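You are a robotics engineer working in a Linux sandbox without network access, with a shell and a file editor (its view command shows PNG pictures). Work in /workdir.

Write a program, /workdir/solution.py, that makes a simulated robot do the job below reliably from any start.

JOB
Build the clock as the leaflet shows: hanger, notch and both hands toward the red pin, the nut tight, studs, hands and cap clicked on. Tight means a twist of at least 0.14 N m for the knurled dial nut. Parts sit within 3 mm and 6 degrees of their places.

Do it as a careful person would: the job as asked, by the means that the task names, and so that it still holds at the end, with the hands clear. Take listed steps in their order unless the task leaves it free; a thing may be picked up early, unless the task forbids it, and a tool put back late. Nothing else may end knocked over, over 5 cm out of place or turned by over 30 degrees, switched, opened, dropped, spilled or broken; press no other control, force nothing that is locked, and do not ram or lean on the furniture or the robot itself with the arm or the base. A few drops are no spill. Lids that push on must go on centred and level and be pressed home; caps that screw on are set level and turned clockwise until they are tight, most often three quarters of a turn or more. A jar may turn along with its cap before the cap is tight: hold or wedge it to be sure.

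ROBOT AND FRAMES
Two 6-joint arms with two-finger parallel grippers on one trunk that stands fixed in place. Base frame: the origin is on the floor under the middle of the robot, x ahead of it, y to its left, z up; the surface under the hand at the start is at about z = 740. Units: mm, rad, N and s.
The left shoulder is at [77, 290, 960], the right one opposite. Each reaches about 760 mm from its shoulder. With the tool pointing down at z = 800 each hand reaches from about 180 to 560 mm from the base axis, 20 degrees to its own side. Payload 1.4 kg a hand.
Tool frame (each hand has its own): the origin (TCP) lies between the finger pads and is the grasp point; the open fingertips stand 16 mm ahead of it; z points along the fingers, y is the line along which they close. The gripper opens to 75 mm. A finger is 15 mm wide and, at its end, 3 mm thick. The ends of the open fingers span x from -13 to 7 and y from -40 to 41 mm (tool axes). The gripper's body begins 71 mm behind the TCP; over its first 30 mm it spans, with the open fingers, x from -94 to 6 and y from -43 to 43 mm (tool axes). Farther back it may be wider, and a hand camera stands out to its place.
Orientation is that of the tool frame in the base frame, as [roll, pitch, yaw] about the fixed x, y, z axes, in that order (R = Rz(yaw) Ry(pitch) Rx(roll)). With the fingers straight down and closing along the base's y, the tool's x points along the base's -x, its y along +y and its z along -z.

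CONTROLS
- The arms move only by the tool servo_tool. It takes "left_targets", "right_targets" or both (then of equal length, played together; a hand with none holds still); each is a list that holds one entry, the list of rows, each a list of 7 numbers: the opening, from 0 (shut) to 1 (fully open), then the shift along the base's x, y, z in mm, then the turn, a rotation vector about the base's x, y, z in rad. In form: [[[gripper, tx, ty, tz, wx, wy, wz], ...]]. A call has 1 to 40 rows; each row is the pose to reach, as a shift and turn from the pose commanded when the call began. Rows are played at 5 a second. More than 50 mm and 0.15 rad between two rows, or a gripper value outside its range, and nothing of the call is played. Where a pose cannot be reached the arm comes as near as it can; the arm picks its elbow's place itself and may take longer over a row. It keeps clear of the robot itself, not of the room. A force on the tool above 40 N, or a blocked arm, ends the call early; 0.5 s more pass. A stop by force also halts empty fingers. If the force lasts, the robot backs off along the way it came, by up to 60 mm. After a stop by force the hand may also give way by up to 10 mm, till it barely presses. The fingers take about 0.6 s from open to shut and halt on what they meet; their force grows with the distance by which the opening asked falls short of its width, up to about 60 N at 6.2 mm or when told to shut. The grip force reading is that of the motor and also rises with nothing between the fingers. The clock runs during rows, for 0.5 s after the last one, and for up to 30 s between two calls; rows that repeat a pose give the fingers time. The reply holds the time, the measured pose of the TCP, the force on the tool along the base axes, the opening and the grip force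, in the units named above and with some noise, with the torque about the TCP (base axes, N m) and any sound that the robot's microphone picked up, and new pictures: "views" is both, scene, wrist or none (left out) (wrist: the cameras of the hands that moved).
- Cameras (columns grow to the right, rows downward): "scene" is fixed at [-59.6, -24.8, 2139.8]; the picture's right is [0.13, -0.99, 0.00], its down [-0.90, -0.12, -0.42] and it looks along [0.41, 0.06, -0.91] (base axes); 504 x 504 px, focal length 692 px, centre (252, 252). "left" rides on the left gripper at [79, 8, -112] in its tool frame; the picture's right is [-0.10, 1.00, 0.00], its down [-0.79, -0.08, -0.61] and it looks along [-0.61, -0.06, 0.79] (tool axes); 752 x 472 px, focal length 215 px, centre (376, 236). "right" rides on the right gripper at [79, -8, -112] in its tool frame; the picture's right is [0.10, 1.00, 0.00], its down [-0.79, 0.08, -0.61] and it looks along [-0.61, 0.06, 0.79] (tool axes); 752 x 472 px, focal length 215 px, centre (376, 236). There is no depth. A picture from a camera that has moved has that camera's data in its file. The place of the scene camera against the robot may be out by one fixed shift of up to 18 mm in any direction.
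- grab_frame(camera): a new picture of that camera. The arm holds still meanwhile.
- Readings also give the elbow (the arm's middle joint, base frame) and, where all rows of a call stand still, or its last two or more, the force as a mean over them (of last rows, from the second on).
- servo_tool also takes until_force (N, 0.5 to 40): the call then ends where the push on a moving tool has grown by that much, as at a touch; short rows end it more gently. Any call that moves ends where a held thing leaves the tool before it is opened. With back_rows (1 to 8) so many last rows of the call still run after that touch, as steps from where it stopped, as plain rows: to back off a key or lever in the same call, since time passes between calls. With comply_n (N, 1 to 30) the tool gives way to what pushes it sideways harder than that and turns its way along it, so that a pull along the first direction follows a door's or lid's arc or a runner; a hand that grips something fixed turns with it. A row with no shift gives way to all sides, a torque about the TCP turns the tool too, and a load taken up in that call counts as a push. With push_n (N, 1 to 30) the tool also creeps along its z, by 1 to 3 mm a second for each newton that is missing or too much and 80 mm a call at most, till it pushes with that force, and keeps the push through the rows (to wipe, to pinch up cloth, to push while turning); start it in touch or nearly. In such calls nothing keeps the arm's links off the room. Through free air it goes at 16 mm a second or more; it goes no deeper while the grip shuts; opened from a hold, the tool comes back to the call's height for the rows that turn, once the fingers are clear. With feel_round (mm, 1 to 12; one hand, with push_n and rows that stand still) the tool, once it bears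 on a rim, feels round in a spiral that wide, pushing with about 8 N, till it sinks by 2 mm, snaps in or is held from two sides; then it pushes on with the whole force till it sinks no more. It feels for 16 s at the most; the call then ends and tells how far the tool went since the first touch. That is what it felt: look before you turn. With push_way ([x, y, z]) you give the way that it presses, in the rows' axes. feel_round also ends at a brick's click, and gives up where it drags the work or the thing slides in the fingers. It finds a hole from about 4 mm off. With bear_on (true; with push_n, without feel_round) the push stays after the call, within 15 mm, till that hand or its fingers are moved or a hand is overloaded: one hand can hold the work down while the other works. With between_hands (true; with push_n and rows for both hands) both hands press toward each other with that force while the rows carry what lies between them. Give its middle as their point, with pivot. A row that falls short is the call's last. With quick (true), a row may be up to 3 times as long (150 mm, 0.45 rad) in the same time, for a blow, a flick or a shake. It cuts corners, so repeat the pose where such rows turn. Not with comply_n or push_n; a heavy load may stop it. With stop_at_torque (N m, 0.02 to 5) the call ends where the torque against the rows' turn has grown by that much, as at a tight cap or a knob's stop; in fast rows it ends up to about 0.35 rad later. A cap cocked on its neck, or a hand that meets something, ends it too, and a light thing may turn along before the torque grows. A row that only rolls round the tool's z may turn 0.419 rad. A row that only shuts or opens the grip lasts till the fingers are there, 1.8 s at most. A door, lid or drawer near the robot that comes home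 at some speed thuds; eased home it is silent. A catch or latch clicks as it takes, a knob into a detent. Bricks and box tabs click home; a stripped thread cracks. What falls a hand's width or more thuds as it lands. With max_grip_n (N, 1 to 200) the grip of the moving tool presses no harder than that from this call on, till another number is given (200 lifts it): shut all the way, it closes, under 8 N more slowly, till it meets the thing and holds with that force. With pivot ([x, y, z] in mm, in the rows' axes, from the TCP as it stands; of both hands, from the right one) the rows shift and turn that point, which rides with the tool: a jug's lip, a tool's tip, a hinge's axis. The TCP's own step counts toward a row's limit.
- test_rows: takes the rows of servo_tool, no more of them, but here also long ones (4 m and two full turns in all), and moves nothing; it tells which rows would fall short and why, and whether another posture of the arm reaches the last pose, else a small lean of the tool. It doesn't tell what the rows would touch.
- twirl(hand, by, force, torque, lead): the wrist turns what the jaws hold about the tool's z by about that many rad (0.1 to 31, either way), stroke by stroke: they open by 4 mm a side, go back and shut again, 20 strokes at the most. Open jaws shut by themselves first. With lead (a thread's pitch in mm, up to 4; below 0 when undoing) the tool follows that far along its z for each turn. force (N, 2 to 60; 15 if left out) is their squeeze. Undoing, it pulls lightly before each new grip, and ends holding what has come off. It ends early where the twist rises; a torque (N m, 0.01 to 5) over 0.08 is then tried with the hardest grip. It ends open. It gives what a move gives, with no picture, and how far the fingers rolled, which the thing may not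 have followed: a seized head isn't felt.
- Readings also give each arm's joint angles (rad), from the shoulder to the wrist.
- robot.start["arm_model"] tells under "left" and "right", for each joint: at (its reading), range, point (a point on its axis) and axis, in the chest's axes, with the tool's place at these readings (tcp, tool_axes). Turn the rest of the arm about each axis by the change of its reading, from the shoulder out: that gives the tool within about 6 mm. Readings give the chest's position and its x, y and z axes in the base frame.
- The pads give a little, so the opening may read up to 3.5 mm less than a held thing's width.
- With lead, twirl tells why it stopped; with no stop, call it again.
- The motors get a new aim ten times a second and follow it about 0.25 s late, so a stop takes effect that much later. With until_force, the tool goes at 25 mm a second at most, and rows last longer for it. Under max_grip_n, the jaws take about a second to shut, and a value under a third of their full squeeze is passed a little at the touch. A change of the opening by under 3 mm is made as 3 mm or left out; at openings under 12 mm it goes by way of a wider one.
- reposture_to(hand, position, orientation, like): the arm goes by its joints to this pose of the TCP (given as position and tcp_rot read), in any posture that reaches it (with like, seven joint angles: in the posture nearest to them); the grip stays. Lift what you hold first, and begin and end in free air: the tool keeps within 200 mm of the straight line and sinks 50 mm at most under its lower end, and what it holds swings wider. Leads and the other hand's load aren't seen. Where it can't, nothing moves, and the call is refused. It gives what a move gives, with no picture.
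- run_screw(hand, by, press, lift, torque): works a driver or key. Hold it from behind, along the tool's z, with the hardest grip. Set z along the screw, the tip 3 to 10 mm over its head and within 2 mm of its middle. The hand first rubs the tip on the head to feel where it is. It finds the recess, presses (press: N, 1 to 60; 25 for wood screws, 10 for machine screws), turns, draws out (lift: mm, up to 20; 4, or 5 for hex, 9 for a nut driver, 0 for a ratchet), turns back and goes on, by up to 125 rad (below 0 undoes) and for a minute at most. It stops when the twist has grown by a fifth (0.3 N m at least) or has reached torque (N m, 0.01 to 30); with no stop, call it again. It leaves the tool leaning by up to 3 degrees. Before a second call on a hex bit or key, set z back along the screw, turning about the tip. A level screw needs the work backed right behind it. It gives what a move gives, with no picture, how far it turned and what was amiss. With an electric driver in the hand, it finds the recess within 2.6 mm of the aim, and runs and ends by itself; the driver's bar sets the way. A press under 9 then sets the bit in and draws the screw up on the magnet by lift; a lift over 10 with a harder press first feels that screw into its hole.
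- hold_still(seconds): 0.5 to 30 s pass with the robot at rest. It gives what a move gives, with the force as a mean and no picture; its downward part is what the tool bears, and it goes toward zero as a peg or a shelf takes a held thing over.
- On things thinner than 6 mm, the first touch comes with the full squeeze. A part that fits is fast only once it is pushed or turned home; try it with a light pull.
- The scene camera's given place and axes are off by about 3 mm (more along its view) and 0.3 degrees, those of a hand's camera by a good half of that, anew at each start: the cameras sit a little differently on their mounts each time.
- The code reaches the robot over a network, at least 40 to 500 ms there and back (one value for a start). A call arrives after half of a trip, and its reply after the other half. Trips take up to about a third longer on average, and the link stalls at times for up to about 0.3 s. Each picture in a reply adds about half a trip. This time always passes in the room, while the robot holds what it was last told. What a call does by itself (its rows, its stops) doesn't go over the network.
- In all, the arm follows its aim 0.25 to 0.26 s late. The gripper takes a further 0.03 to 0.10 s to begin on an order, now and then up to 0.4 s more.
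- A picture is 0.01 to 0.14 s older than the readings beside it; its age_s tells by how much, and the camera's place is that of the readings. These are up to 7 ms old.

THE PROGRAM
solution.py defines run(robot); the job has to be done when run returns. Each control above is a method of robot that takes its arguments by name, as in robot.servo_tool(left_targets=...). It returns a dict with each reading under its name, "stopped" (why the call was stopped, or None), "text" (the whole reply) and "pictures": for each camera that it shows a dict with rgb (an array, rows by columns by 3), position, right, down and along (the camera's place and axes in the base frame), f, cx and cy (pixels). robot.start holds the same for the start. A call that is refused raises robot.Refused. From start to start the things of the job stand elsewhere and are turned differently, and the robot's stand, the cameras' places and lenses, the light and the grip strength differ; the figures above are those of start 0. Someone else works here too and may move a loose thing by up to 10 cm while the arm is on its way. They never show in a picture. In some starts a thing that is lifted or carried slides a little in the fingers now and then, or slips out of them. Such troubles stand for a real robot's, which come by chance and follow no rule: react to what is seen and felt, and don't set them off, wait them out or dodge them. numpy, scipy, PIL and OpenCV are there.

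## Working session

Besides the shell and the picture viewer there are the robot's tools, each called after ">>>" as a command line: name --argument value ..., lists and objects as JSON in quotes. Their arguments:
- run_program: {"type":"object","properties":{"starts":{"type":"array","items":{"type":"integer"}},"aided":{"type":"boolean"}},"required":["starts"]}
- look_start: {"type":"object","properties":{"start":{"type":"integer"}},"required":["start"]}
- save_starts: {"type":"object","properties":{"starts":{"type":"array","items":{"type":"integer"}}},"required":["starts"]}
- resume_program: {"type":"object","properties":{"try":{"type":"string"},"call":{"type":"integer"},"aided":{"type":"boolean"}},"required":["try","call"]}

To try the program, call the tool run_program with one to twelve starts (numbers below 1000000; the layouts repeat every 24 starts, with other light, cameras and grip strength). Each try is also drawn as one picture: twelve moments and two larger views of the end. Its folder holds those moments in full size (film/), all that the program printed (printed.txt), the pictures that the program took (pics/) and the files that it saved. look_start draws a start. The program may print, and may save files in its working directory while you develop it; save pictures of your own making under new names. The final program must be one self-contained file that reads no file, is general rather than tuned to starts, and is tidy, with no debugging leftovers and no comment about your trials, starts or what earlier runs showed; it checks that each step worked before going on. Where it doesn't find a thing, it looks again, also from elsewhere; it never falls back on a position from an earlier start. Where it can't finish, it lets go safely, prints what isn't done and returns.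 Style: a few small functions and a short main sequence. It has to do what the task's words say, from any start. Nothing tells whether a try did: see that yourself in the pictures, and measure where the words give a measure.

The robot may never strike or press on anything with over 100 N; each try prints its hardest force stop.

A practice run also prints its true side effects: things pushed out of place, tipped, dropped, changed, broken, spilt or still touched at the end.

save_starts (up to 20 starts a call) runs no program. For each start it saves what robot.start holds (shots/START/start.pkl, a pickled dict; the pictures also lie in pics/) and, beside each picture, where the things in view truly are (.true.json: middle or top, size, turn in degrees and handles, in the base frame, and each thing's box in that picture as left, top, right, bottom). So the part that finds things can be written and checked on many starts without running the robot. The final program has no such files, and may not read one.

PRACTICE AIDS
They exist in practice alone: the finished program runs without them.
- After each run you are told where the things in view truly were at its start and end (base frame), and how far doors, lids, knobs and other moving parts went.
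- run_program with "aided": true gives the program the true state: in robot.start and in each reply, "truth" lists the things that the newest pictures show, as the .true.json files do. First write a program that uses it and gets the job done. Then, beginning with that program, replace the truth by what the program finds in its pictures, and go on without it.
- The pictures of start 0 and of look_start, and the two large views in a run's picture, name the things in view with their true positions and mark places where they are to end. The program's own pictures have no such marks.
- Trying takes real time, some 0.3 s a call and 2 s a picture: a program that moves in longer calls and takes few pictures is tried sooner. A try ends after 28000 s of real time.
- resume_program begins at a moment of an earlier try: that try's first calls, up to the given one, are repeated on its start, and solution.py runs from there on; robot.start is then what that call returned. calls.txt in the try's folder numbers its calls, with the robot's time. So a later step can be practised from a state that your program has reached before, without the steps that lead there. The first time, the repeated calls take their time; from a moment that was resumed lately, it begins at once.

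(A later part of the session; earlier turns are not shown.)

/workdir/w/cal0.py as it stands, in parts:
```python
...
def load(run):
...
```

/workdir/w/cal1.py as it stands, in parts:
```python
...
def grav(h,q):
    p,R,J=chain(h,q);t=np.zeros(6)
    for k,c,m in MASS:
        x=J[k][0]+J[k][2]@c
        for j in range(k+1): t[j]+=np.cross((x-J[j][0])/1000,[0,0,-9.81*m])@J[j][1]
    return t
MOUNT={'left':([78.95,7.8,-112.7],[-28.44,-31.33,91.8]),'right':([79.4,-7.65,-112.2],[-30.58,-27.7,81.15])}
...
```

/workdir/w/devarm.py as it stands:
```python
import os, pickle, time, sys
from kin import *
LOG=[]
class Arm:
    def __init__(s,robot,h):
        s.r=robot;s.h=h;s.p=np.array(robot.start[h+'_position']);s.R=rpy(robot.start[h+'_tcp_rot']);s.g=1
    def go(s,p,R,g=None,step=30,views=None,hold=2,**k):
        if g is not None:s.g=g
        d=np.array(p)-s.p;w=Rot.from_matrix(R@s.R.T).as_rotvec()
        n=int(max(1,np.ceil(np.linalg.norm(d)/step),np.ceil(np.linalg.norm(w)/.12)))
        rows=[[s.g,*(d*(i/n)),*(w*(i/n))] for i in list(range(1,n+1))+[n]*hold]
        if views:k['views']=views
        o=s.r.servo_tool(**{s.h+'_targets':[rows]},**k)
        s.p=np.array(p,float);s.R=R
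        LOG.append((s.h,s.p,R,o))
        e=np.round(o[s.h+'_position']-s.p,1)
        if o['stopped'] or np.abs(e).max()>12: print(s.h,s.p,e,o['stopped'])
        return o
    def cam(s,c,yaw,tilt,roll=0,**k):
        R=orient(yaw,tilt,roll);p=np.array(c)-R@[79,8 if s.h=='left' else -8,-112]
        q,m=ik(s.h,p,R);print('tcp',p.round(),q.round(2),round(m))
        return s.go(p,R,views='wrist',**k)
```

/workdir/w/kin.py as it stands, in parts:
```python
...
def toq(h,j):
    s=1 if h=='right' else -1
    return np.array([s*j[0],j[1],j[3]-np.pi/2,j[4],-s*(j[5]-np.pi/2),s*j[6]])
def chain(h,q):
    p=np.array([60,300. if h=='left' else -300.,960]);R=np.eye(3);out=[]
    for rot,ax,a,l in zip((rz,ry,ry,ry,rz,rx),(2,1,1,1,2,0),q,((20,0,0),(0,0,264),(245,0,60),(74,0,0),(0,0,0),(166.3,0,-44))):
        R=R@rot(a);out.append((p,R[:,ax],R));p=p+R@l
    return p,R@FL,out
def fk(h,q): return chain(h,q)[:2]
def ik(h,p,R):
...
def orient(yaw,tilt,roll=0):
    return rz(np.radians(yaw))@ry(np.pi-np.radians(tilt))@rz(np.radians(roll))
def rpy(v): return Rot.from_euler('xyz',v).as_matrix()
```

```bash
cd /workdir; cat > w/t6.py <<'E'
import sys;sys.path.insert(0,'w')
from cal0 import *
st,L=pickle.load(open('runs/008_start0/log.pkl','rb'))
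q0=None
for h,p,R,o in L[:26]:
    q=ik(h,np.array(o[h+'_position']),rpy(o[h+'_tcp_rot']))[0];qc=ik(h,p,R)[0];qj=toq(h,o[h+'_joint angles'])
    if q0 is None:q0=qc
    print(((qc-q0)*1e3).round(1),((q-q0)*1e3).round(1),((qj-q0)*1e3).round(1),o['left_position']-p,'| idle',o['right_position'],o['right_tcp_rot'],o['right_joint angles'])
E
python3 w/t6.py
```

```text
[0. 0. 0. 0. 0. 0.] [-1.8 -9.2 17.  -4.5  4.7 -6.6] [-1.4 -9.3 18.  -5.   4.9 -5.9] [-3.5  0.9 -0.9] | idle [275.1, -442.8, 977.0] [-3.124, -0.005, 3.14] [-0.492, 0.086, 0.0, 1.749, 1.304, 1.59, -0.492]
[2. 3. 3. 3. 2. 2.] [  1.8  -7.2  17.7 -10.2   3.1  -3.3] [  2.6  -7.3  18.  -11.    2.9  -3.9] [-0.7   0.11  0.75] | idle [275.1, -442.8, 977.0] [-3.124, -0.005, 3.14] [-0.492, 0.086, 0.0, 1.749, 1.304, 1.59, -0.492]
[4. 6. 6. 6. 4. 4.] [ 1.7 -2.1 12.9 -2.5  3.7  2. ] [ 2.6 -2.3 13.  -2.   4.9  1.1] [ 0.12 -1.28  1.88] | idle [275.1, -442.8, 977.0] [-3.124, -0.005, 3.14] [-0.492, 0.086, 0.0, 1.749, 1.304, 1.59, -0.492]
[6. 9. 9. 9. 6. 6.] [ 2.5  0.2 16.9 -1.8  5.3  1. ] [ 2.6  1.7 16.  -2.   4.9  1.1] [ 0.16 -2.06  1.99] | idle [275.1, -442.7, 976.9] [-3.124, -0.005, 3.14] [-0.492, 0.086, 0.0, 1.749, 1.304, 1.59, -0.492]
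[ 8. 12. 12. 12.  8.  8.] [ 2.7  7.6 16.4  8.3  5.5  3.1] [ 2.6  8.7 15.  10.   5.9  3.1] [-1.09 -2.74  0.77] | idle [275.1, -442.7, 976.9] [-3.124, -0.005, 3.14] [-0.492, 0.086, 0.0, 1.749, 1.304, 1.59, -0.492]
[10. 15. 15. 15. 10. 10.] [ 8.6  8.6 24.3 10.4  5.3  8.6] [ 7.6  8.7 23.  12.   5.9  8.1] [-1.71 -0.93  0.24] | idle [275.1, -442.8, 976.9] [-3.124, -0.005, 3.14] [-0.492, 0.086, 0.0, 1.749, 1.304, 1.59, -0.492]
[12. 18. 18. 18. 12. 12.] [ 8.4 13.2 20.4 18.6  9.2  9.3] [ 9.6 13.7 20.  19.   9.9 10.1] [-1.11 -1.91  1.28] | idle [275.1, -442.7, 976.9] [-3.124, -0.005, 3.14] [-0.492, 0.086, 0.0, 1.749, 1.304, 1.59, -0.492]
[14. 21. 21. 21. 14. 14.] [11.3 13.1 22.6 20.4  8.9 10.2] [10.6 13.7 23.  19.   7.9 11.1] [-0.3  -2.18  2.8 ] | idle [275.0, -442.7, 976.9] [-3.124, -0.005, 3.14] [-0.492, 0.086, 0.0, 1.749, 1.304, 1.59, -0.492]
[16. 24. 24. 24. 16. 16.] [12.8 14.8 27.8 19.4 14.7 13.5] [12.6 15.7 27.  21.  14.9 13.1] [ 0.23 -1.86  2.9 ] | idle [275.0, -442.8, 976.9] [-3.124, -0.005, 3.14] [-0.492, 0.086, 0.0, 1.749, 1.304, 1.59, -0.492]
[18. 27. 27. 27. 18. 18.] [15.6 15.5 36.2 21.3 14.3 15.2] [16.6 15.7 35.  22.  14.9 15.1] [-1.02 -1.53  2.38] | idle [275.0, -442.7, 976.9] [-3.124, -0.005, 3.14] [-0.492, 0.086, 0.0, 1.749, 1.304, 1.59, -0.492]
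[20. 30. 30. 30. 20. 20.] [19.  19.2 36.1 24.7 14.3 18.5] [17.6 18.7 37.  24.  14.9 17.1] [-0.05 -1.5   2.93] | idle [275.0, -442.7, 976.9] [-3.124, -0.005, 3.14] [-0.492, 0.086, 0.0, 1.749, 1.304, 1.59, -0.492]
[22. 33. 33. 33. 22. 22.] [20.  27.1 40.3 21.4 20.8 17.7] [19.6 27.7 39.  22.  19.9 18.1] [ 0.54 -1.47  0.87] | idle [275.0, -442.7, 976.9] [-3.124, -0.005, 3.14] [-0.492, 0.086, 0.0, 1.749, 1.304, 1.59, -0.492]
[24. 36. 36. 36. 24. 24.] [24.  29.2 47.  22.5 20.1 23.4] [23.6 29.7 46.  24.  19.9 22.1] [ 0.05 -0.74  0.28] | idle [275.0, -442.7, 976.9] [-3.124, -0.005, 3.14] [-0.492, 0.086, 0.0, 1.749, 1.304, 1.59, -0.492]
[22. 33. 33. 33. 22. 22.] [22.4 29.2 44.  25.5 20.6 21.9] [21.6 29.7 44.  26.  21.9 20.1] [-1.46  0.43 -1.13] | idle [275.0, -442.7, 976.9] [-3.124, -0.005, 3.14] [-0.492, 0.086, 0.0, 1.749, 1.304, 1.59, -0.492]
[20. 30. 30. 30. 20. 20.] [21.  28.1 42.6 23.1 20.3 19.6] [21.6 29.7 42.  22.  19.9 20.1] [-2.15  1.2  -2.37] | idle [275.0, -442.7, 976.9] [-3.124, -0.005, 3.14] [-0.492, 0.086, 0.0, 1.749, 1.304, 1.59, -0.492]
[18. 27. 27. 27. 18. 18.] [19.8 29.  30.8 29.  20.6 18.4] [19.6 29.7 32.  28.  19.9 18.1] [-1.52  1.77 -1.92] | idle [275.0, -442.7, 976.9] [-3.124, -0.005, 3.14] [-0.492, 0.086, 0.0, 1.749, 1.304, 1.59, -0.492]
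[16. 24. 24. 24. 16. 16.] [17.4 28.1 28.  26.6 20.6 17.9] [17.6 29.7 28.  26.  19.9 18.1] [-1.87  2.14 -2.9 ] | idle [275.0, -442.8, 976.9] [-3.124, -0.005, 3.14] [-0.492, 0.086, 0.0, 1.749, 1.304, 1.59, -0.492]
[14. 21. 21. 21. 14. 14.] [15.7 22.  32.3 13.6 18.8 16.2] [16.6 22.7 30.  15.  18.9 17.1] [-1.5   2.22 -3.2 ] | idle [275.0, -442.7, 976.9] [-3.124, -0.005, 3.14] [-0.492, 0.086, 0.0, 1.749, 1.304, 1.59, -0.492]
[12. 18. 18. 18. 12. 12.] [13.3 20.3 30.1 15.5 17.6 14. ] [12.6 20.7 30.  15.  18.9 13.1] [-3.01  2.69 -4.22] | idle [275.0, -442.7, 976.9] [-3.124, -0.005, 3.14] [-0.492, 0.086, 0.0, 1.749, 1.304, 1.59, -0.492]
[10. 15. 15. 15. 10. 10.] [12.1 15.8 25.4 10.9 14.8 12.8] [12.6 16.7 25.  12.  12.9 13.1] [-1.81  2.57 -3.06] | idle [275.0, -442.7, 976.9] [-3.124, -0.005, 3.14] [-0.492, 0.086, 0.0, 1.749, 1.304, 1.588, -0.492]
[ 8. 12. 12. 12.  8.  8.] [11.2 15.9 15.9 13.4  6.8 10. ] [10.6 15.7 16.  14.   5.9 11.1] [-1.49  1.86 -2.83] | idle [275.0, -442.7, 976.9] [-3.124, -0.005, 3.14] [-0.492, 0.086, 0.0, 1.749, 1.304, 1.588, -0.492]
[6. 9. 9. 9. 6. 6.] [ 8.8 15.2  9.8 10.1  7.  11.5] [ 9.6 15.7 11.  10.   7.9 10.1] [-0.54  1.94 -2.91] | idle [275.0, -442.7, 976.9] [-3.124, -0.005, 3.14] [-0.492, 0.086, 0.0, 1.749, 1.304, 1.588, -0.492]
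[4. 6. 6. 6. 4. 4.] [ 6.4 12.6  1.2  8.4  6.7  9.1] [ 7.6 13.7  1.  10.   5.9 10.1] [ 0.92  1.52 -1.52] | idle [275.0, -442.7, 976.9] [-3.124, -0.005, 3.14] [-0.492, 0.086, 0.0, 1.749, 1.304, 1.588, -0.492]
[2. 3. 3. 3. 2. 2.] [3.8 9.5 3.9 3.9 5.7 6.8] [3.6 9.7 2.  5.  5.9 8.1] [-0.5   1.91 -3.05] | idle [275.0, -442.7, 976.9] [-3.124, -0.005, 3.14] [-0.492, 0.086, 0.0, 1.749, 1.304, 1.588, -0.492]
[ 0. -0.  0.  0.  0.  0.] [ 4.1 10.4 -1.5  5.4  0.5  7. ] [3.6 9.7 1.  3.  0.9 6.1] [-0.9  2.7 -4.3] | idle [275.0, -442.7, 976.9] [-3.124, -0.005, 3.14] [-0.492, 0.086, 0.0, 1.749, 1.304, 1.588, -0.492]
[-2. -3. -3. -3. -2. -2.] [ 1.   3.5 -0.7 -4.4 -0.3  4.1] [ 0.6  4.7 -3.  -4.   0.9  3.1] [-0.28  2.09 -3.37] | idle [275.0, -442.7, 976.9] [-3.124, -0.005, 3.14] [-0.492, 0.086, 0.0, 1.749, 1.304, 1.588, -0.492]
```

```bash
cd /workdir; cat > solution.py <<'E'
import sys
sys.path.insert(0,'/workdir/w')
from devarm import *
np.set_printoptions(precision=1,suppress=True,linewidth=200)
def run(robot):
    L=Arm(robot,'left')
    p,R=np.array([520,50,850.]),orient(-28,22)
    L.go(p+[0,0,30],R,g=.3,hold=4)
    rng=np.random.default_rng(0)
    def play(P):
        rows=[[L.g,*(a-L.p),*Rot.from_matrix(b@L.R.T).as_rotvec()] for a,b in P]
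        o=robot.servo_tool(left_targets=[rows]);L.p,L.R=P[-1]
        return np.array(o['left_position'])-L.p
    for name,zs in (('fast',[20,20,20,10,0,0]),('slow',[12,12,12,10,8,6,4,2,0,0]),('short',[6,6,6,0,0]),('ease',[12,12,12,7,3,1,0,0])):
        E=[]
        for k in range(8):
            d=np.r_[rng.normal(size=2)*.7,0]
            E.append(play([(p+d+[0,0,z],R) for z in zs]))
        E=np.array(E);print(name,E.mean(0),E.std(0).round(2).tolist(),E.T)
    band=np.array([3,8,6,5,4,4])*1e-3
    for name,am in (('dith',[2,-1.8,1.6,-1.4,1.2,-1,.8,-.6,.4,0,0]),('dith2',[1.5,-1.4,1.3,-1.2,1.1,-1,.9,-.8,.7,-.6,.5,-.4,0,0]),('dith3',[1,-1,1,-1,.8,-.8,.6,-.6,0,0])):
        E=[]
        for k in range(8):
            d=rng.normal(size=3)*3
            q=ik('left',p+d,R)[0]
            E.append(play([fk('left',q+a*band*[1,1,-1,1,1,1]) for a in am]))
        E=np.array(E);print(name,E.mean(0),E.std(0).round(2).tolist(),E.T)
    for j in (3,4):
        q=ik('left',p,R)[0];out=[]
        for k in range(14):
            q[j]+=.001
            e=play([fk('left',q)]*2);out.append(L.p+e-p)
        print(j,np.array(out).T)
E
```

```text
(no output)
```

>>> run_program --starts '[0]' --aided true

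```text
start 0: the program ran to its end; ended at 190 s after 85 calls; force stops 0; side effects: none; picture: runs/010_start0/film.png
truly, at the start (base frame, mm): clock movement middle [321.0, 99.0, 769.0], turned 75.0 degrees; poured dial middle [575.0, 285.0, 795.0], turned -125.0 degrees; rubber washer middle [388.0, -110.0, 741.0], turned 148.0 degrees; brass washer middle [513.0, -109.0, 741.0], turned 163.0 degrees; knurled dial nut middle [369.0, -5.0, 744.0], turned 168.0 degrees; hour stud middle [484.0, -323.0, 747.0], turned 104.0 degrees; hour stud middle [671.0, -122.0, 747.0], turned 149.0 degrees; hour stud middle [386.0, -160.0, 747.0], turned 162.0 degrees; hour stud middle [412.0, -64.0, 747.0], turned 130.0 degrees; short hour hand middle [497.0, 338.0, 744.0], turned -66.0 degrees; long minute hand middle [454.0, 424.0, 744.0], turned 110.0 degrees; centre cap middle [397.0, 73.0, 745.0], turned -75.0 degrees
truly, at the end (base frame, mm): clock movement middle [321.0, 99.0, 769.0], turned 75.0 degrees; poured dial middle [575.0, 285.0, 795.0], turned -125.0 degrees; rubber washer middle [388.0, -110.0, 741.0], turned 148.0 degrees; brass washer middle [513.0, -109.0, 741.0], turned 163.0 degrees; knurled dial nut middle [369.0, -5.0, 744.0], turned 168.0 degrees; hour stud middle [484.0, -323.0, 747.0], turned 104.0 degrees; hour stud middle [671.0, -122.0, 747.0], turned 149.0 degrees; hour stud middle [386.0, -160.0, 747.0], turned 162.0 degrees; hour stud middle [412.0, -64.0, 747.0], turned 130.0 degrees; short hour hand middle [497.0, 338.0, 744.0], turned -66.0 degrees; long minute hand middle [454.0, 424.0, 744.0], turned 110.0 degrees; centre cap middle [397.0, 73.0, 745.0], turned -75.0 degrees; leaflet middle [837.0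, 55.0, 873.0], turned -91.0 degrees
fast [0.3 0.3 2.5] [0.71, 0.66, 1.52] [[ 0.8 -0.8  0.2  0.5  0.2  0.   1.8  0.1]
 [-0.  -0.3  0.5 -0.8  1.6  0.2  0.5  0.7]
 [ 4.4  2.   2.8  4.9  0.7  0.7  3.3  1.2]]
slow [0.  0.5 1.9] [0.55, 0.59, 1.21] [[ 0.6 -0.7 -0.8 -0.  -0.2  0.1  0.9  0.2]
 [-0.3  0.5  0.9  0.8  0.9  0.6 -0.6  1.2]
 [ 2.8  1.5 -0.4  1.7  3.1  2.6  3.1  0.5]]
short [0.6 0.3 2.8] [0.65, 0.55, 1.12] [[-0.6 -0.2  0.5  0.6  0.9  1.4  1.   1.4]
 [ 1.   0.9 -0.4 -0.1  0.8  0.4  0.4 -0.5]
 [ 0.8  2.8  3.2  3.5  1.3  4.3  3.5  3.4]]
ease [0.1 1.2 1.5] [0.81, 0.6, 2.33] [[ 1.4  0.8 -0.1 -1.5 -0.  -0.1  0.2 -0.4]
 [-0.   1.2  1.2  1.8  0.7  2.1  1.2  1.4]
 [ 5.3  1.9 -1.  -2.2  1.8 -0.2  3.3  3.1]]
dith [-0.4 -0.1 -0.1] [0.83, 0.36, 1.97] [[-1.3  0.9 -0.6 -1.8  0.2 -0.  -0.6  0.1]
 [ 0.2 -0.5 -0.5 -0.3 -0.1 -0.3  0.7 -0.2]
 [-0.2  2.7  1.7 -3.9 -1.6  1.1 -1.1  0.6]]
dith2 [-0.4  0.5 -0.3] [0.49, 0.59, 1.29] [[-0.9 -0.4 -1.2  0.3  0.2 -0.1 -0.3 -0.4]
 [ 0.1  1.1  1.3 -0.1 -0.6  0.9  0.7  0.5]
 [-1.7 -1.9 -1.4  2.  -0.1 -0.7  1.1  0.2]]
dith3 [0.2 0.2 0.1] [0.67, 0.42, 1.45] [[ 0.6 -0.1 -0.1 -0.7 -0.1 -0.2  0.9  1.4]
 [-0.  -0.4 -0.4 -0.1  0.7  0.3  0.7  0.4]
 [ 0.  -0.7  2.7 -1.  -2.2 -0.1  1.1  1.3]]
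3 [[-1.1 -1.1 -1.1 -2.4 -1.7 -1.8 -2.4 -2.3 -1.4 -2.3 -2.1 -2.  -1.9 -1.9]
 [ 0.8  1.8  1.8  1.3  2.   2.   2.1  2.1  1.7  1.7  2.   2.   2.2  2.2]
 [-4.9 -4.8 -4.8 -4.  -3.9 -3.9 -0.2 -0.2  0.6 -0.5 -0.2 -0.2 -0.3 -0.3]]
4 [[0.5 1.2 0.4 0.4 0.4 0.4 0.3 0.8 0.9 0.9 0.9 1.  1.  1.6]
 [0.3 0.3 0.6 0.6 0.6 0.6 0.6 1.4 1.4 1.3 1.3 1.2 1.1 2.4]
 [1.6 2.  1.1 1.1 1.1 1.  1.  0.8 1.1 1.1 1.2 1.7 1.7 1.6]]
```

```bash
cd /workdir
cat > w/exp.py <<'E'
import sys,os,pickle
sys.path.insert(0,'/workdir/w')
from kin import *
from cal1 import grav,MOUNT
np.set_printoptions(precision=1,suppress=True,linewidth=200)
D=pickle.load(open('/workdir/w/D0.pkl','rb'))
def rv(w): return Rot.from_rotvec(w).as_matrix()
BAND=np.array([3,7,5,4,3,3])*1e-3
K=np.array([80,80,80,10,10,10.])
N=[0]
class Arm:
    def __init__(s,robot,h):
        s.r=robot;s.h=h;s.d=D[h];s.b=np.array([60,300. if h=='left' else -300.,960]);s.B=rv([*s.d['baser'],0])
        s.read(robot.start);s.cp,s.cR=s.rp,s.rR;s.g=s.op/75
    def read(s,o):
        h=s.h;s.o=o;s.rp=np.array(o[h+'_position']);s.rR=rpy(o[h+'_tcp_rot']);s.q=ik(h,s.rp,s.rR)[0];s.p,s.R=s.true(s.q);s.op=o[h+'_opening']
        s.F=np.array(o.get(h+'_mean force',o[h+'_force']));s.T=np.array(o[h+'_torque'])
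    def true(s,q):
        d=s.d;p,R=fk(s.h,q+d['off']+d['g']*grav(s.h,q));return s.B@(p-s.b)+s.b+d['base'],s.B@R
    def solve(s,p,R):
        d=s.d;q,m=ik(s.h,s.B.T@(p-s.b-d['base'])+s.b,s.B.T@R)
        q=q-d['off']-d['g']*grav(s.h,q-d['off'])
        assert m>1 and abs(q[3])<1.53 and abs(q[4])<1.53 and abs(q[5])<2.05,(p,q,m)
        return q
    def play(s,Q,g=None,**k):
        if g is not None:s.g=g/75
        for i in range(0,len(Q),40):
            P=[fk(s.h,q) for q in Q[i:i+40]]
            rows=[[s.g,*(a-s.cp),*Rot.from_matrix(b@s.cR.T).as_rotvec()] for a,b in P]
            o=s.r.servo_tool(**{s.h+'_targets':[rows]},**k);N[0]+=1
            s.cp,s.cR=P[-1];s.read(o)
            extra=[l for l in o['text'].split('\n') if not l.startswith(('left','right','chest','time','stops so','truth'))]
            if extra:print('   >>',extra)
            if 'commanded pose is now' in o['text']:s.cp,s.cR=s.rp,s.rR;break
        return o
    @property
    def qc(s): return ik(s.h,s.cp,s.cR)[0]
    def go(s,p,R,g=None,step=25,hold=2,comp=True,**k):
        p=np.array(p,float);q=s.solve(p,R)
        if comp:q=q+BAND*np.clip((q-s.q)/.004,-1,1)
        p1,R1=fk(s.h,q);d=p1-s.cp;w=Rot.from_matrix(R1@s.cR.T).as_rotvec()
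        n=int(max(1,np.ceil(np.linalg.norm(d)/step),np.ceil(np.linalg.norm(w)/.1)))
        q0=s.qc
        if np.linalg.norm(w)>.3:n=int(n*1.3);Q=[q0+(q-q0)*i/n for i in range(1,n+1)]
        else:Q=[ik(s.h,s.cp+d*i/n,rv(w*i/n)@s.cR)[0] for i in range(1,n+1)]
        return s.play(Q+[q]*hold,g,**k)
    def fine(s,p,R,tol=.5,ztol=2,n=8,**k):
        s.go(p,R,**k)
        for i in range(n):
            e=s.p-p
            if np.hypot(*e[:2])<tol and abs(e[2])<ztol:break
            dq=s.solve(np.array(p,float),R)-s.q
            if abs(e[2])<ztol:
                J=s.jac()[:2][:,[3,4]]
                dq=np.zeros(6);dq[[3,4]]=np.linalg.solve(J,-e[:2])
            mv=abs(dq)>.001
            qc=np.where(mv,s.q+dq+BAND*np.sign(dq),s.qc)
            qc=np.where(mv&((qc-s.qc)*np.sign(dq)<.001),s.qc+.001*np.sign(dq),qc)
            s.play([qc]*2)
        print('fine',i,s.p-p)
    def jac(s):
        p,R,J=chain(s.h,s.q);return np.array([np.r_[np.cross(a,p-o),a] for o,a,_ in J]).T
    def push(s,F,hold=2,q=None,**k):
        q=s.q if q is None else q
        qc=q+s.jac()[:3].T@np.array(F)/1000/K
        q0=s.qc;n=int(np.ceil(np.linalg.norm(fk(s.h,qc)[0]-s.cp)/5))+1
        return s.play([q0+(qc-q0)*i/n for i in range(1,n+1)]+[qc]*hold,**k)
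    def grip(s,g,**k):
        o=s.play([s.qc]*6,g,**k);print('grip',s.op,o[s.h+'_finger_force']);return o
    def cam(s):
        d=s.d;mp=np.array(MOUNT[s.h][0]);mR=Rot.from_rotvec(MOUNT[s.h][1],degrees=True).as_matrix()
        return s.R@mR@rv(d['mr']),s.p+s.R@(mp+d['mp'])
    def snap(s):
        o=s.r.grab_frame(camera=s.h);N[0]+=1;return o
    def camto(s,c,yaw,tilt,roll=0,**k):
        R=orient(yaw,tilt,roll);p=np.array(c)-R@[79,8 if s.h=='left' else -8,-112];return s.go(p,R,**k)
    def lookat(s,t,az,el,dist,**k):
        # camera at azimuth az (heading), elevation el, target on optical axis - 25deg
        c=np.array(t)-dist*np.array([np.cos(np.radians(el))*np.cos(np.radians(az)),np.cos(np.radians(el))*np.sin(np.radians(az)),-np.sin(np.radians(el))])
        return s.camto(c,az,90-el-38+20,**k)
def truth(o,*names):
    for t in o.get('truth',[]):
        if any(n in t['name'] for n in names):print('   truth',t['name'],t['centre'],t['yaw'],t['tilt'],{k:v for k,v in t.items() if k not in('name','centre','yaw','tilt','size','box','foot_top_z')})
def store(name,*arms):
    pickle.dump([(a.cp,a.cR,a.g) for a in arms],open(f'/workdir/w/st_{name}.pkl','wb'));print('== stored',name,'at call',N[0])
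def restore(name,*arms):
    for a,v in zip(arms,pickle.load(open(f'/workdir/w/st_{name}.pkl','rb'))):a.cp,a.cR,a.g=v
Z=np.array([0,0,1.])
def tcp(pt,R,g=(0,0,10)): return np.array(pt,float)-R@g
E
cat > solution.py <<'E'
import sys
sys.path.insert(0,'/workdir/w')
from exp import *
def run(robot):
    L=Arm(robot,'left');Rr=Arm(robot,'right')
    Rr.lookat([521,50,780],60,35,190,views='wrist')
    S=np.array([331.6,96.2,767])
    R=orient(45,0)
    L.go(tcp(S+100*Z,R),R,g=30);L.fine(tcp(S+40*Z,R),R);L.fine(tcp(S,R),R,step=8);L.snap()
    L.grip(0);truth(L.snap(),'move')
    L.go(tcp(S+40*Z,R),R);truth(L.snap(),'move')
    R=orient(-45,0);S=np.array([360,180,767]);L.go(tcp(S+40*Z,R),R)
    R=orient(-100,0);L.go(tcp(S+40*Z,R),R);truth(L.snap(),'move')
    for z in (10,4,0,-3):
        L.go(tcp(S+z*Z,R),R,step=6,hold=3);print(z,L.p+R@[0,0,10]-S,L.F)
    L.grip(30);S=L.p+L.R@[0,0,10];S[2]=767;L.go(tcp(S+80*Z,R),R);truth(L.snap(),'move')
    R=orient(-10,22);L.go(tcp(S+80*Z,R),R);L.fine(tcp(S+40*Z,R),R);L.fine(tcp(S,R),R,step=8);L.snap()
    L.grip(0);truth(L.snap(),'move')
    g=L.R.T@(S-L.p);print('g',g)
    L.go(tcp(S+90*Z,R),R);truth(L.snap(),'move')
    R=orient(-30,22);J=np.array([521,50,797.])
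    L.go(tcp(J+60*Z,R,g),R);L.fine(tcp(J+16*Z,R,g),R);truth(L.snap(),'move');Rr.snap()
    store('a',L,Rr)
    for z in (10,7,4,1,-2,-5):
        L.go(tcp(J+z*Z,R,g),R,step=6,hold=3);print(z,L.p+L.R@g-J,L.F,L.T.round(2).tolist())
    truth(L.snap(),'move');Rr.snap()
E
```

```text
(no output)
```

>>> run_program --starts '[0]' --aided true

```text
start 0: the program crashed; ended at 80 s after 47 calls; force stops 0; side effects: clock works is still touched; picture: runs/011_start0/film.png
truly, at the start (base frame, mm): clock movement middle [321.0, 99.0, 769.0], turned 75.0 degrees; poured dial middle [575.0, 285.0, 795.0], turned -125.0 degrees; rubber washer middle [388.0, -110.0, 741.0], turned 148.0 degrees; brass washer middle [513.0, -109.0, 741.0], turned 163.0 degrees; knurled dial nut middle [369.0, -5.0, 744.0], turned 168.0 degrees; hour stud middle [484.0, -323.0, 747.0], turned 104.0 degrees; hour stud middle [671.0, -122.0, 747.0], turned 149.0 degrees; hour stud middle [386.0, -160.0, 747.0], turned 162.0 degrees; hour stud middle [412.0, -64.0, 747.0], turned 130.0 degrees; short hour hand middle [497.0, 338.0, 744.0], turned -66.0 degrees; long minute hand middle [454.0, 424.0, 744.0], turned 110.0 degrees; centre cap middle [397.0, 73.0, 745.0], turned -75.0 degrees
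truly, at the end (base frame, mm): clock movement middle [369.0, 103.0, 769.0], turned -15.0 degrees; poured dial middle [575.0, 285.0, 795.0], turned -125.0 degrees; rubber washer middle [388.0, -110.0, 741.0], turned 148.0 degrees; knurled dial nut middle [369.0, -5.0, 744.0], turned 168.0 degrees; hour stud middle [484.0, -323.0, 747.0], turned 104.0 degrees; hour stud middle [671.0, -122.0, 747.0], turned 149.0 degrees; hour stud middle [412.0, -64.0, 747.0], turned 130.0 degrees; short hour hand middle [497.0, 338.0, 744.0], turned -66.0 degrees; long minute hand middle [454.0, 424.0, 744.0], turned 110.0 degrees; centre cap middle [397.0, 73.0, 745.0], turned -75.0 degrees; leaflet middle [837.0, 55.0, 873.0], turned -91.0 degrees
fine 7 [ 0.5  0.2 -2.1]
fine 7 [-0.5  0.4 -0.7]
grip 6.1 59.8
   truth clock movement [320.0, 100.0, 769.0] 75.0 0 {}
   truth clock movement [321.0, 100.0, 810.0] 75.0 0 {}
   truth clock movement [335.0, 139.0, 814.0] -17.0 1 {}
10 [-26.1 -51.4  15.9] [-0.1 -0.5  1.3]
4 [-25.7 -52.3  10.6] [-0.1 -0.1  0.6]
0 [-24.7 -52.5   7.9] [-1.   0.4  0.7]
-3 [-24.7 -52.5   7.9] [-0.6 -0.5  0.1]
grip 30.1 0.1
   truth clock movement [333.0, 131.0, 769.0] -15.0 0 {}
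fine 7 [-12.2 -27.  -27.7]
Traceback (most recent call last):
  File "solution.py", line 17, in run
    R=orient(-10,22);L.go(tcp(S+80*Z,R),R);L.fine(tcp(S+40*Z,R),R);L.fine(tcp(S,R),R,step=8);L.snap()
                                                                   ~~~~~~^^^^^^^^^^^^^^^^^^^
  File "/workdir/w/exp.py", line 59, in fine
    s.play([qc]*2)
    ~~~~~~^^^^^^^^
  File "/workdir/w/exp.py", line 30, in play
    o=s.r.servo_tool(**{s.h+'_targets':[rows]},**k);N[0]+=1
Refused: row 1 steps farther than a row can; nothing moved
```

```bash
cd /workdir; cat runs/011_start0/printed.txt | head -30; python3 - <<'E'
import sys;sys.path.insert(0,'w')
from kin import *
np.set_printoptions(precision=2,suppress=True)
for y in (-45,-60,-80,-100): print(y,ik('left',np.array([360,180,817.]),orient(y,0)))
E
```

```text
fine 7 [ 0.5  0.2 -2.1]
fine 7 [-0.5  0.4 -0.7]
grip 6.1 59.8
   truth clock movement [320.0, 100.0, 769.0] 75.0 0 {}
   truth clock movement [321.0, 100.0, 810.0] 75.0 0 {}
   truth clock movement [335.0, 139.0, 814.0] -17.0 1 {}
10 [-26.1 -51.4  15.9] [-0.1 -0.5  1.3]
4 [-25.7 -52.3  10.6] [-0.1 -0.1  0.6]
0 [-24.7 -52.5   7.9] [-1.   0.4  0.7]
-3 [-24.7 -52.5   7.9] [-0.6 -0.5  0.1]
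grip 30.1 0.1
   truth clock movement [333.0, 131.0, 769.0] -15.0 0 {}
fine 7 [-12.2 -27.  -27.7]
Traceback (most recent call last):
  File "solution.py", line 17, in run
    R=orient(-10,22);L.go(tcp(S+80*Z,R),R);L.fine(tcp(S+40*Z,R),R);L.fine(tcp(S,R),R,step=8);L.snap()
                                                                   ~~~~~~^^^^^^^^^^^^^^^^^^^
  File "/workdir/w/exp.py", line 59, in fine
    s.play([qc]*2)
    ~~~~~~^^^^^^^^
  File "/workdir/w/exp.py", line 30, in play
    o=s.r.servo_tool(**{s.h+'_targets':[rows]},**k);N[0]+=1
-45 (array([-0.43,  0.51,  0.28,  0.78, -0.  ,  0.36]), np.float64(158.77759136892183))
-60 (array([-0.46,  0.5 ,  0.31,  0.77, -0.  ,  0.59]), np.float64(163.82025521444774))
-80 (array([-0.49,  0.46,  0.36,  0.75, -0.  ,  0.91]), np.float64(173.81512622281355))
-100 (array([-0.51,  0.42,  0.43,  0.72, -0.  ,  1.24]), np.float64(186.66000332269988))
```

View /workdir/runs/011_start0/film.png

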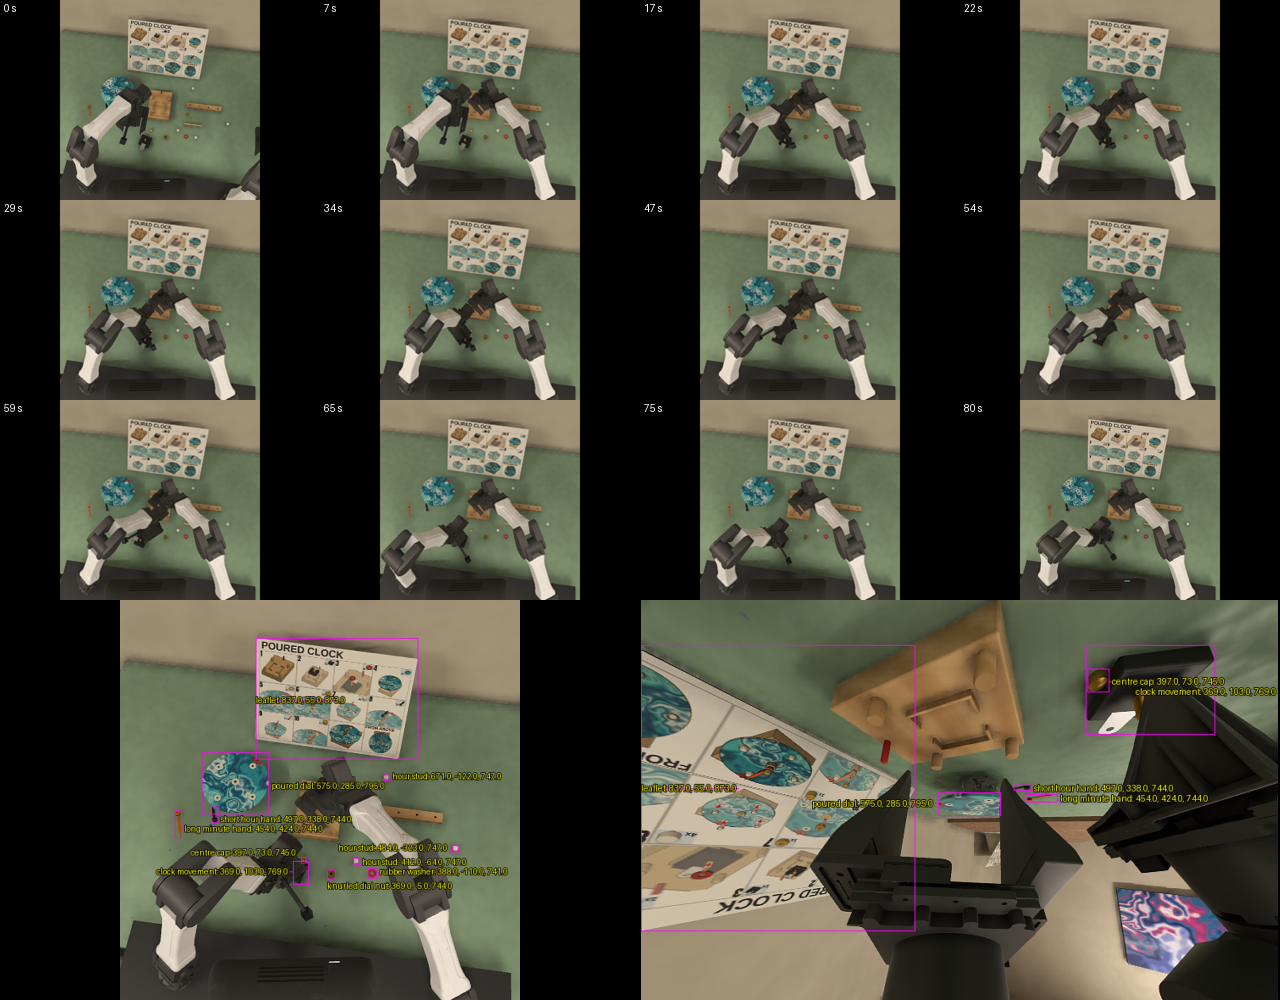

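```bash
cd /workdir; python3 - <<'E'
s=open('w/exp.py').read()
s=s.replace("""extra=[l for l in o['text'].split('\\n') if not l.startswith(('left','right','chest','time','stops so','truth'))]""","""extra=[l for l in o['text'].split('\\n') if l.split(':')[0] not in o and not l.startswith('stops so')]
            open('text.txt','a').write(f'--- {N[0]} {s.h} cmd {s.cp}\\n'+o['text']+'\\n')""")
s=s.replace("            e=s.p-p\n","            e=s.p-p\n            assert np.linalg.norm(e)<12,e\n")
open('w/exp.py','w').write(s)
E
```

```text
(no output)
```

>>> run_program --starts '[0]' --aided true

```text
start 0: the program crashed; ended at 59 s after 31 calls; force stops 0; side effects: none; picture: runs/012_start0/film.png
truly, at the start (base frame, mm): clock movement middle [321.0, 99.0, 769.0], turned 75.0 degrees; poured dial middle [575.0, 285.0, 795.0], turned -125.0 degrees; rubber washer middle [388.0, -110.0, 741.0], turned 148.0 degrees; brass washer middle [513.0, -109.0, 741.0], turned 163.0 degrees; knurled dial nut middle [369.0, -5.0, 744.0], turned 168.0 degrees; hour stud middle [484.0, -323.0, 747.0], turned 104.0 degrees; hour stud middle [671.0, -122.0, 747.0], turned 149.0 degrees; hour stud middle [386.0, -160.0, 747.0], turned 162.0 degrees; hour stud middle [412.0, -64.0, 747.0], turned 130.0 degrees; short hour hand middle [497.0, 338.0, 744.0], turned -66.0 degrees; long minute hand middle [454.0, 424.0, 744.0], turned 110.0 degrees; centre cap middle [397.0, 73.0, 745.0], turned -75.0 degrees
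truly, at the end (base frame, mm): clock movement middle [276.0, 142.0, 769.0], turned 75.0 degrees; poured dial middle [575.0, 285.0, 795.0], turned -125.0 degrees; rubber washer middle [388.0, -110.0, 741.0], turned 148.0 degrees; knurled dial nut middle [369.0, -5.0, 744.0], turned 168.0 degrees; hour stud middle [484.0, -323.0, 747.0], turned 104.0 degrees; hour stud middle [671.0, -122.0, 747.0], turned 149.0 degrees; hour stud middle [412.0, -64.0, 747.0], turned 130.0 degrees; short hour hand middle [497.0, 338.0, 744.0], turned -66.0 degrees; long minute hand middle [454.0, 424.0, 744.0], turned 110.0 degrees; centre cap middle [397.0, 73.0, 745.0], turned -75.0 degrees; leaflet middle [837.0, 55.0, 873.0], turned -91.0 degrees
fine 7 [-0.1  0.5 -0.4]
fine 2 [ 0.  -0.1  0.6]
grip 0.0 42.8
   truth clock movement [276.0, 142.0, 769.0] 75.0 0 {}
   truth clock movement [276.0, 142.0, 769.0] 75.0 0 {}
   truth clock movement [276.0, 142.0, 769.0] 75.0 0 {}
10 [-26.4 -53.8  18.6] [-0.1  0.2  1.1]
4 [-26.1 -53.5  12. ] [ 0.1 -0.5  1.1]
0 [-25.  -54.4   9.1] [ 0.1 -0.2  1.2]
-3 [-24.8 -54.9   8.6] [ 0.1 -0.   1.4]
grip 30.0 0.0
   truth clock movement [276.0, 142.0, 769.0] 75.0 0 {}
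Traceback (most recent call last):
  File "solution.py", line 17, in run
    R=orient(-10,22);L.go(tcp(S+80*Z,R),R);L.fine(tcp(S+40*Z,R),R);L.fine(tcp(S,R),R,step=8);L.snap()
                                           ~~~~~~^^^^^^^^^^^^^^^^^
  File "/workdir/w/exp.py", line 52, in fine
    assert np.linalg.norm(e)<12,e
           ^^^^^^^^^^^^^^^^^^^^
AssertionError: [-13.3 -29.8 -32.2]
```

```bash
cd /workdir; grep -n -A26 -- '--- 2[6-9] ' runs/012_start0/text.txt | grep -v 'right_\|chest' | head -90
```

```text
463:--- 26 left cmd [356.7 174.1 774.3]
464-time: 47.7
465-left_position: [331.2, 116.2, 785.1]
466-left_tcp_rot: [-3.119, 0.073, 2.386]
467-left_force: [1.2, -0.6, 1.2]
468-left_mean force: [0.11, -0.01, 1.44]
469-left_torque: [0.03, 0.0, 0.0]
470-left_opening: 0.0
471-left_finger_force: 42.8
472-left_joint angles: [0.599, 0.548, 0.0, 1.937, 0.588, 1.536, -0.157]
473-left_elbow: [190.0, 210.9, 1185.1]
474-left hand out of reach, approached as far as the arm can: row 3 (row 3: the arm would meet the other arm; short by 3.0 mm and 0.0 rad)
484-left joints allow a turn about the tool's z of: [1.92, 0.0]
487:--- 27 left cmd [356.7 174.1 774.3]
488-time: 49.9
489-left_position: [331.3, 116.4, 785.1]
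490-left_tcp_rot: [-3.117, 0.073, 2.386]
491-left_force: [-0.2, 0.0, 0.7]
492-left_mean force: [-0.31, -0.02, 0.75]
493-left_torque: [-0.03, 0.01, 0.02]
494-left_opening: 30.0
495-left_finger_force: 0.0
496-left_joint angles: [0.599, 0.548, 0.0, 1.937, 0.588, 1.536, -0.157]
497-left_elbow: [190.0, 210.9, 1185.1]
507-left joints allow a turn about the tool's z of: [1.92, 0.0]
510:--- 28 left cmd [331.4 114.7 860.4]
511-time: 51.4
512-left_position: [312.3, 87.3, 824.7]
513-left_tcp_rot: [-3.11, 0.056, 2.383]
514-left_force: [0.2, 0.1, -0.5]
515-left_torque: [-0.03, 0.0, -0.05]
516-left_opening: 30.0
517-left_finger_force: 0.1
518-left_joint angles: [0.691, 0.483, 0.0, 1.854, 0.75, 1.536, -0.068]
519-left_elbow: [169.9, 209.0, 1194.0]
520-left hand out of reach, approached as far as the arm can: row 3 (row 3: the arm would meet the other arm; short by 5.0 mm and 0.0 rad)
529-left joints allow a turn about the tool's z of: [2.094, -2.094]
532---- 30 left cmd [329.6 118.1 861.6]
533-time: 57.6
534-left_position: [312.4, 89.5, 828.4]
535-left_tcp_rot: [-2.761, 0.185, -2.281]
536-left_force: [1.4, -0.6, -1.0]
```

```bash
cd /workdir
python3 - <<'E'
s=open('w/exp.py').read()
s=s.replace("if 'commanded pose is now' in o['text']:","assert 'out of reach' not in o['text'],o['text']\n            if 'commanded pose is now' in o['text']:")
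s=s.replace("extra=[l for l in","extra=[l for l in")
s+='''
def where(o,name,near=None):
    T=[t for t in o['truth'] if name in t['name']]
    if near is not None:T.sort(key=lambda t:np.linalg.norm(np.array(t['centre'][:2])-near[:2]))
    t=T[0];c=np.array(t['centre'],float)
    if 'move' in name:a=np.radians(t['yaw']+90);c[:2]-=11*np.array([np.cos(a),np.sin(a)])
    return c,t['yaw']
def pick(A,name,near,z,yaw,tilt,op,g=(0,0,10),force=None,touch=False,off=(0,0,0)):
    R=orient(yaw,tilt);S=np.array([*near[:2],z],float)
    A.go(tcp(S+100*Z,R,g),R,g=op)
    for i in range(4):
        A.go(tcp(S+45*Z,R,g),R);c,a=where(A.snap(),name,S);c[2]=z
        if np.linalg.norm(c-S)<3:
            S=c+off;A.fine(tcp(S+(3 if touch else 0)*Z,R,g),R,step=8,n=4,tol=.8,ztol=1.2)
            c,a=where(A.snap(),name,S);c[2]=z
            if np.linalg.norm(c-S)<4:break
            A.go(tcp(S+60*Z,R,g),R)
        S=c
    if touch:
        A.go(tcp(S-3*Z,R,g),R,step=3,hold=3);print('touch',A.p+A.R@g-S,A.F)
    A.grip(0,**({'max_grip_n':force} if force else {}));g=A.R.T@(S-A.p);print('g',g);A.snap()
    A.go(tcp(S+60*Z,R,g),R,step=15);truth(A.snap(),name);print('opening',A.op)
    return g,a
def up(A,h=60): A.go(A.p+h*Z,A.R,step=15)
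'''
open('w/exp.py','w').write(s)
E
cat > solution.py <<'E'
import sys
sys.path.insert(0,'/workdir/w')
from exp import *
def run(robot):
    L=Arm(robot,'left');Rr=Arm(robot,'right')
    g,a=pick(L,'move',[331,96],767,45,0,30)
    R=orient(-45,0);S=np.array([360,180,767]);L.go(tcp(S+60*Z,R),R)
    R=orient(-100,0);L.go(tcp(S+40*Z,R),R);truth(L.snap(),'move')
    for z in (10,4,0,-3):
        L.go(tcp(S+z*Z,R),R,step=6,hold=3);print(z,L.p+R@[0,0,10]-S,L.F)
    L.grip(30);up(L,80);c,a=where(L.snap(),'move')
    g,a=pick(L,'move',c,767,-30+a+90,22,30)
    R=orient(-30,22);J=np.array([521,50,797.])
    L.go(tcp(J+60*Z,R,g),R);L.fine(tcp(J+16*Z,R,g),R);truth(L.snap(),'move')
    store('a',L,Rr)
    for z in (10,7,4,1,-2,-5):
        L.go(tcp(J+z*Z,R,g),R,step=6,hold=3);print(z,L.p+L.R@g-J,L.F,L.T.round(2).tolist())
    truth(L.snap(),'move')
E
```

```text
(no output)
```

>>> run_program --starts '[0]' --aided true

```text
start 0: the program ran to its end; ended at 91 s after 54 calls; force stops 0; side effects: clock works is still touched; picture: runs/013_start0/film.png
truly, at the start (base frame, mm): clock movement middle [321.0, 99.0, 769.0], turned 75.0 degrees; poured dial middle [575.0, 285.0, 795.0], turned -125.0 degrees; rubber washer middle [388.0, -110.0, 741.0], turned 148.0 degrees; brass washer middle [513.0, -109.0, 741.0], turned 163.0 degrees; knurled dial nut middle [369.0, -5.0, 744.0], turned 168.0 degrees; hour stud middle [484.0, -323.0, 747.0], turned 104.0 degrees; hour stud middle [671.0, -122.0, 747.0], turned 149.0 degrees; hour stud middle [386.0, -160.0, 747.0], turned 162.0 degrees; hour stud middle [412.0, -64.0, 747.0], turned 130.0 degrees; short hour hand middle [497.0, 338.0, 744.0], turned -66.0 degrees; long minute hand middle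 [454.0, 424.0, 744.0], turned 110.0 degrees; centre cap middle [397.0, 73.0, 745.0], turned -75.0 degrees
truly, at the end (base frame, mm): clock movement middle [532.0, 51.0, 806.0], turned -91.0 degrees; poured dial middle [575.0, 285.0, 795.0], turned -125.0 degrees; rubber washer middle [388.0, -110.0, 741.0], turned 148.0 degrees; brass washer middle [513.0, -109.0, 741.0], turned 163.0 degrees; knurled dial nut middle [369.0, -5.0, 744.0], turned 168.0 degrees; hour stud middle [484.0, -323.0, 747.0], turned 104.0 degrees; hour stud middle [671.0, -122.0, 747.0], turned 149.0 degrees; hour stud middle [386.0, -160.0, 747.0], turned 162.0 degrees; hour stud middle [412.0, -64.0, 747.0], turned 130.0 degrees; short hour hand middle [497.0, 338.0, 744.0], turned -66.0 degrees; long minute hand middle [454.0, 424.0, 744.0], turned 110.0 degrees; centre cap middle [397.0, 73.0, 745.0], turned -75.0 degrees; leaflet middle [837.0, 55.0, 873.0], turned -91.0 degrees
fine 3 [-1.3  0.9 -0.7]
grip 6.1 59.8
g [ 0.  -0.9  8.2]
   truth clock movement [320.0, 101.0, 828.0] 75.0 0 {}
opening 6.1
   truth clock movement [367.0, 186.0, 809.0] -69.0 0 {}
10 [-0.8  1.   8.4] [ 0.1 -0.1  0.6]
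4 [-2.   0.9  1.7] [-0.1  0.5  1. ]
0 [-0.6  0.3 -1. ] [-1.8  0.9  0.8]
-3 [-0.5 -0.3 -1.8] [ 0.9 -0.2  3. ]
grip 30.1 0.2
fine 3 [-0.3 -0.4  0.8]
grip 6.3 59.8
g [-1.   0.6 10.6]
   truth clock movement [369.0, 184.0, 830.0] -69.0 0 {}
opening 6.3
fine 7 [ 3.1 -1.8  3. ]
   truth clock movement [535.0, 48.0, 819.0] -91.0 1 {}
== stored a at call 47
10 [-2.3  0.1  5.8] [-2.9  1.6  0.7] [-0.01, -0.02, 0.0]
7 [-0.8  0.4  6. ] [-2.4  1.1 -0.2] [-0.02, -0.03, -0.03]
4 [-0.6  0.4  5.5] [ 2.2 -1.   3. ] [0.1, 0.15, -0.01]
1 [-0.3  0.9  5.3] [-0.3 -0.1  3.6] [0.12, 0.21, 0.05]
-2 [-0.5  0.5  5. ] [ 0.2 -0.2  4.7] [0.15, 0.24, 0.04]
-5 [-0.3 -0.   4.7] [ 2.5 -1.3  5.3] [0.21, 0.29, 0.04]
   truth clock movement [532.0, 51.0, 806.0] -91.0 0 {}
```

```bash
cd /workdir; cat > solution.py <<'E'
import sys
sys.path.insert(0,'/workdir/w')
from exp import *
def run(robot):
    L=Arm(robot,'left');Rr=Arm(robot,'right');restore('a',L,Rr)
    g=np.array([-1,.6,10.6]);R=orient(-30,22);J=np.array([521,50,797.])
    L.go(tcp(J+[1.5,1,9],R,g),R,step=6,hold=3);print(L.p+L.R@g-J)
    o=robot.servo_tool(left_targets=[[[0,0,0,0,0,0,0]]*3],push_n=10,feel_round=4,push_way=[0,0,-1]);print(o['text']);L.read(o)
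    print(L.p+L.R@g-J,L.rp-L.cp)
    truth(L.snap(),'move')
    o=robot.servo_tool(left_targets=[[[.4,0,0,0,0,0,0]]*5]);L.read(o);print(L.p+L.R@g-J,L.rp-L.cp)
    truth(L.snap(),'move')
    o=robot.servo_tool(left_targets=[[[.4,0,0,k*10,0,0,0] for k in range(1,9)]]);L.read(o);print(L.p+L.R@g-J,L.rp-L.cp)
    truth(L.snap(),'move')
    o=robot.reposture_to(hand='left',position=list(L.cp+[0,0,70]),orientation=list(Rot.from_matrix(L.cR).as_euler('xyz')));L.read(o);print(o['text'],L.rp-L.cp)
E
```

```text
(no output)
```

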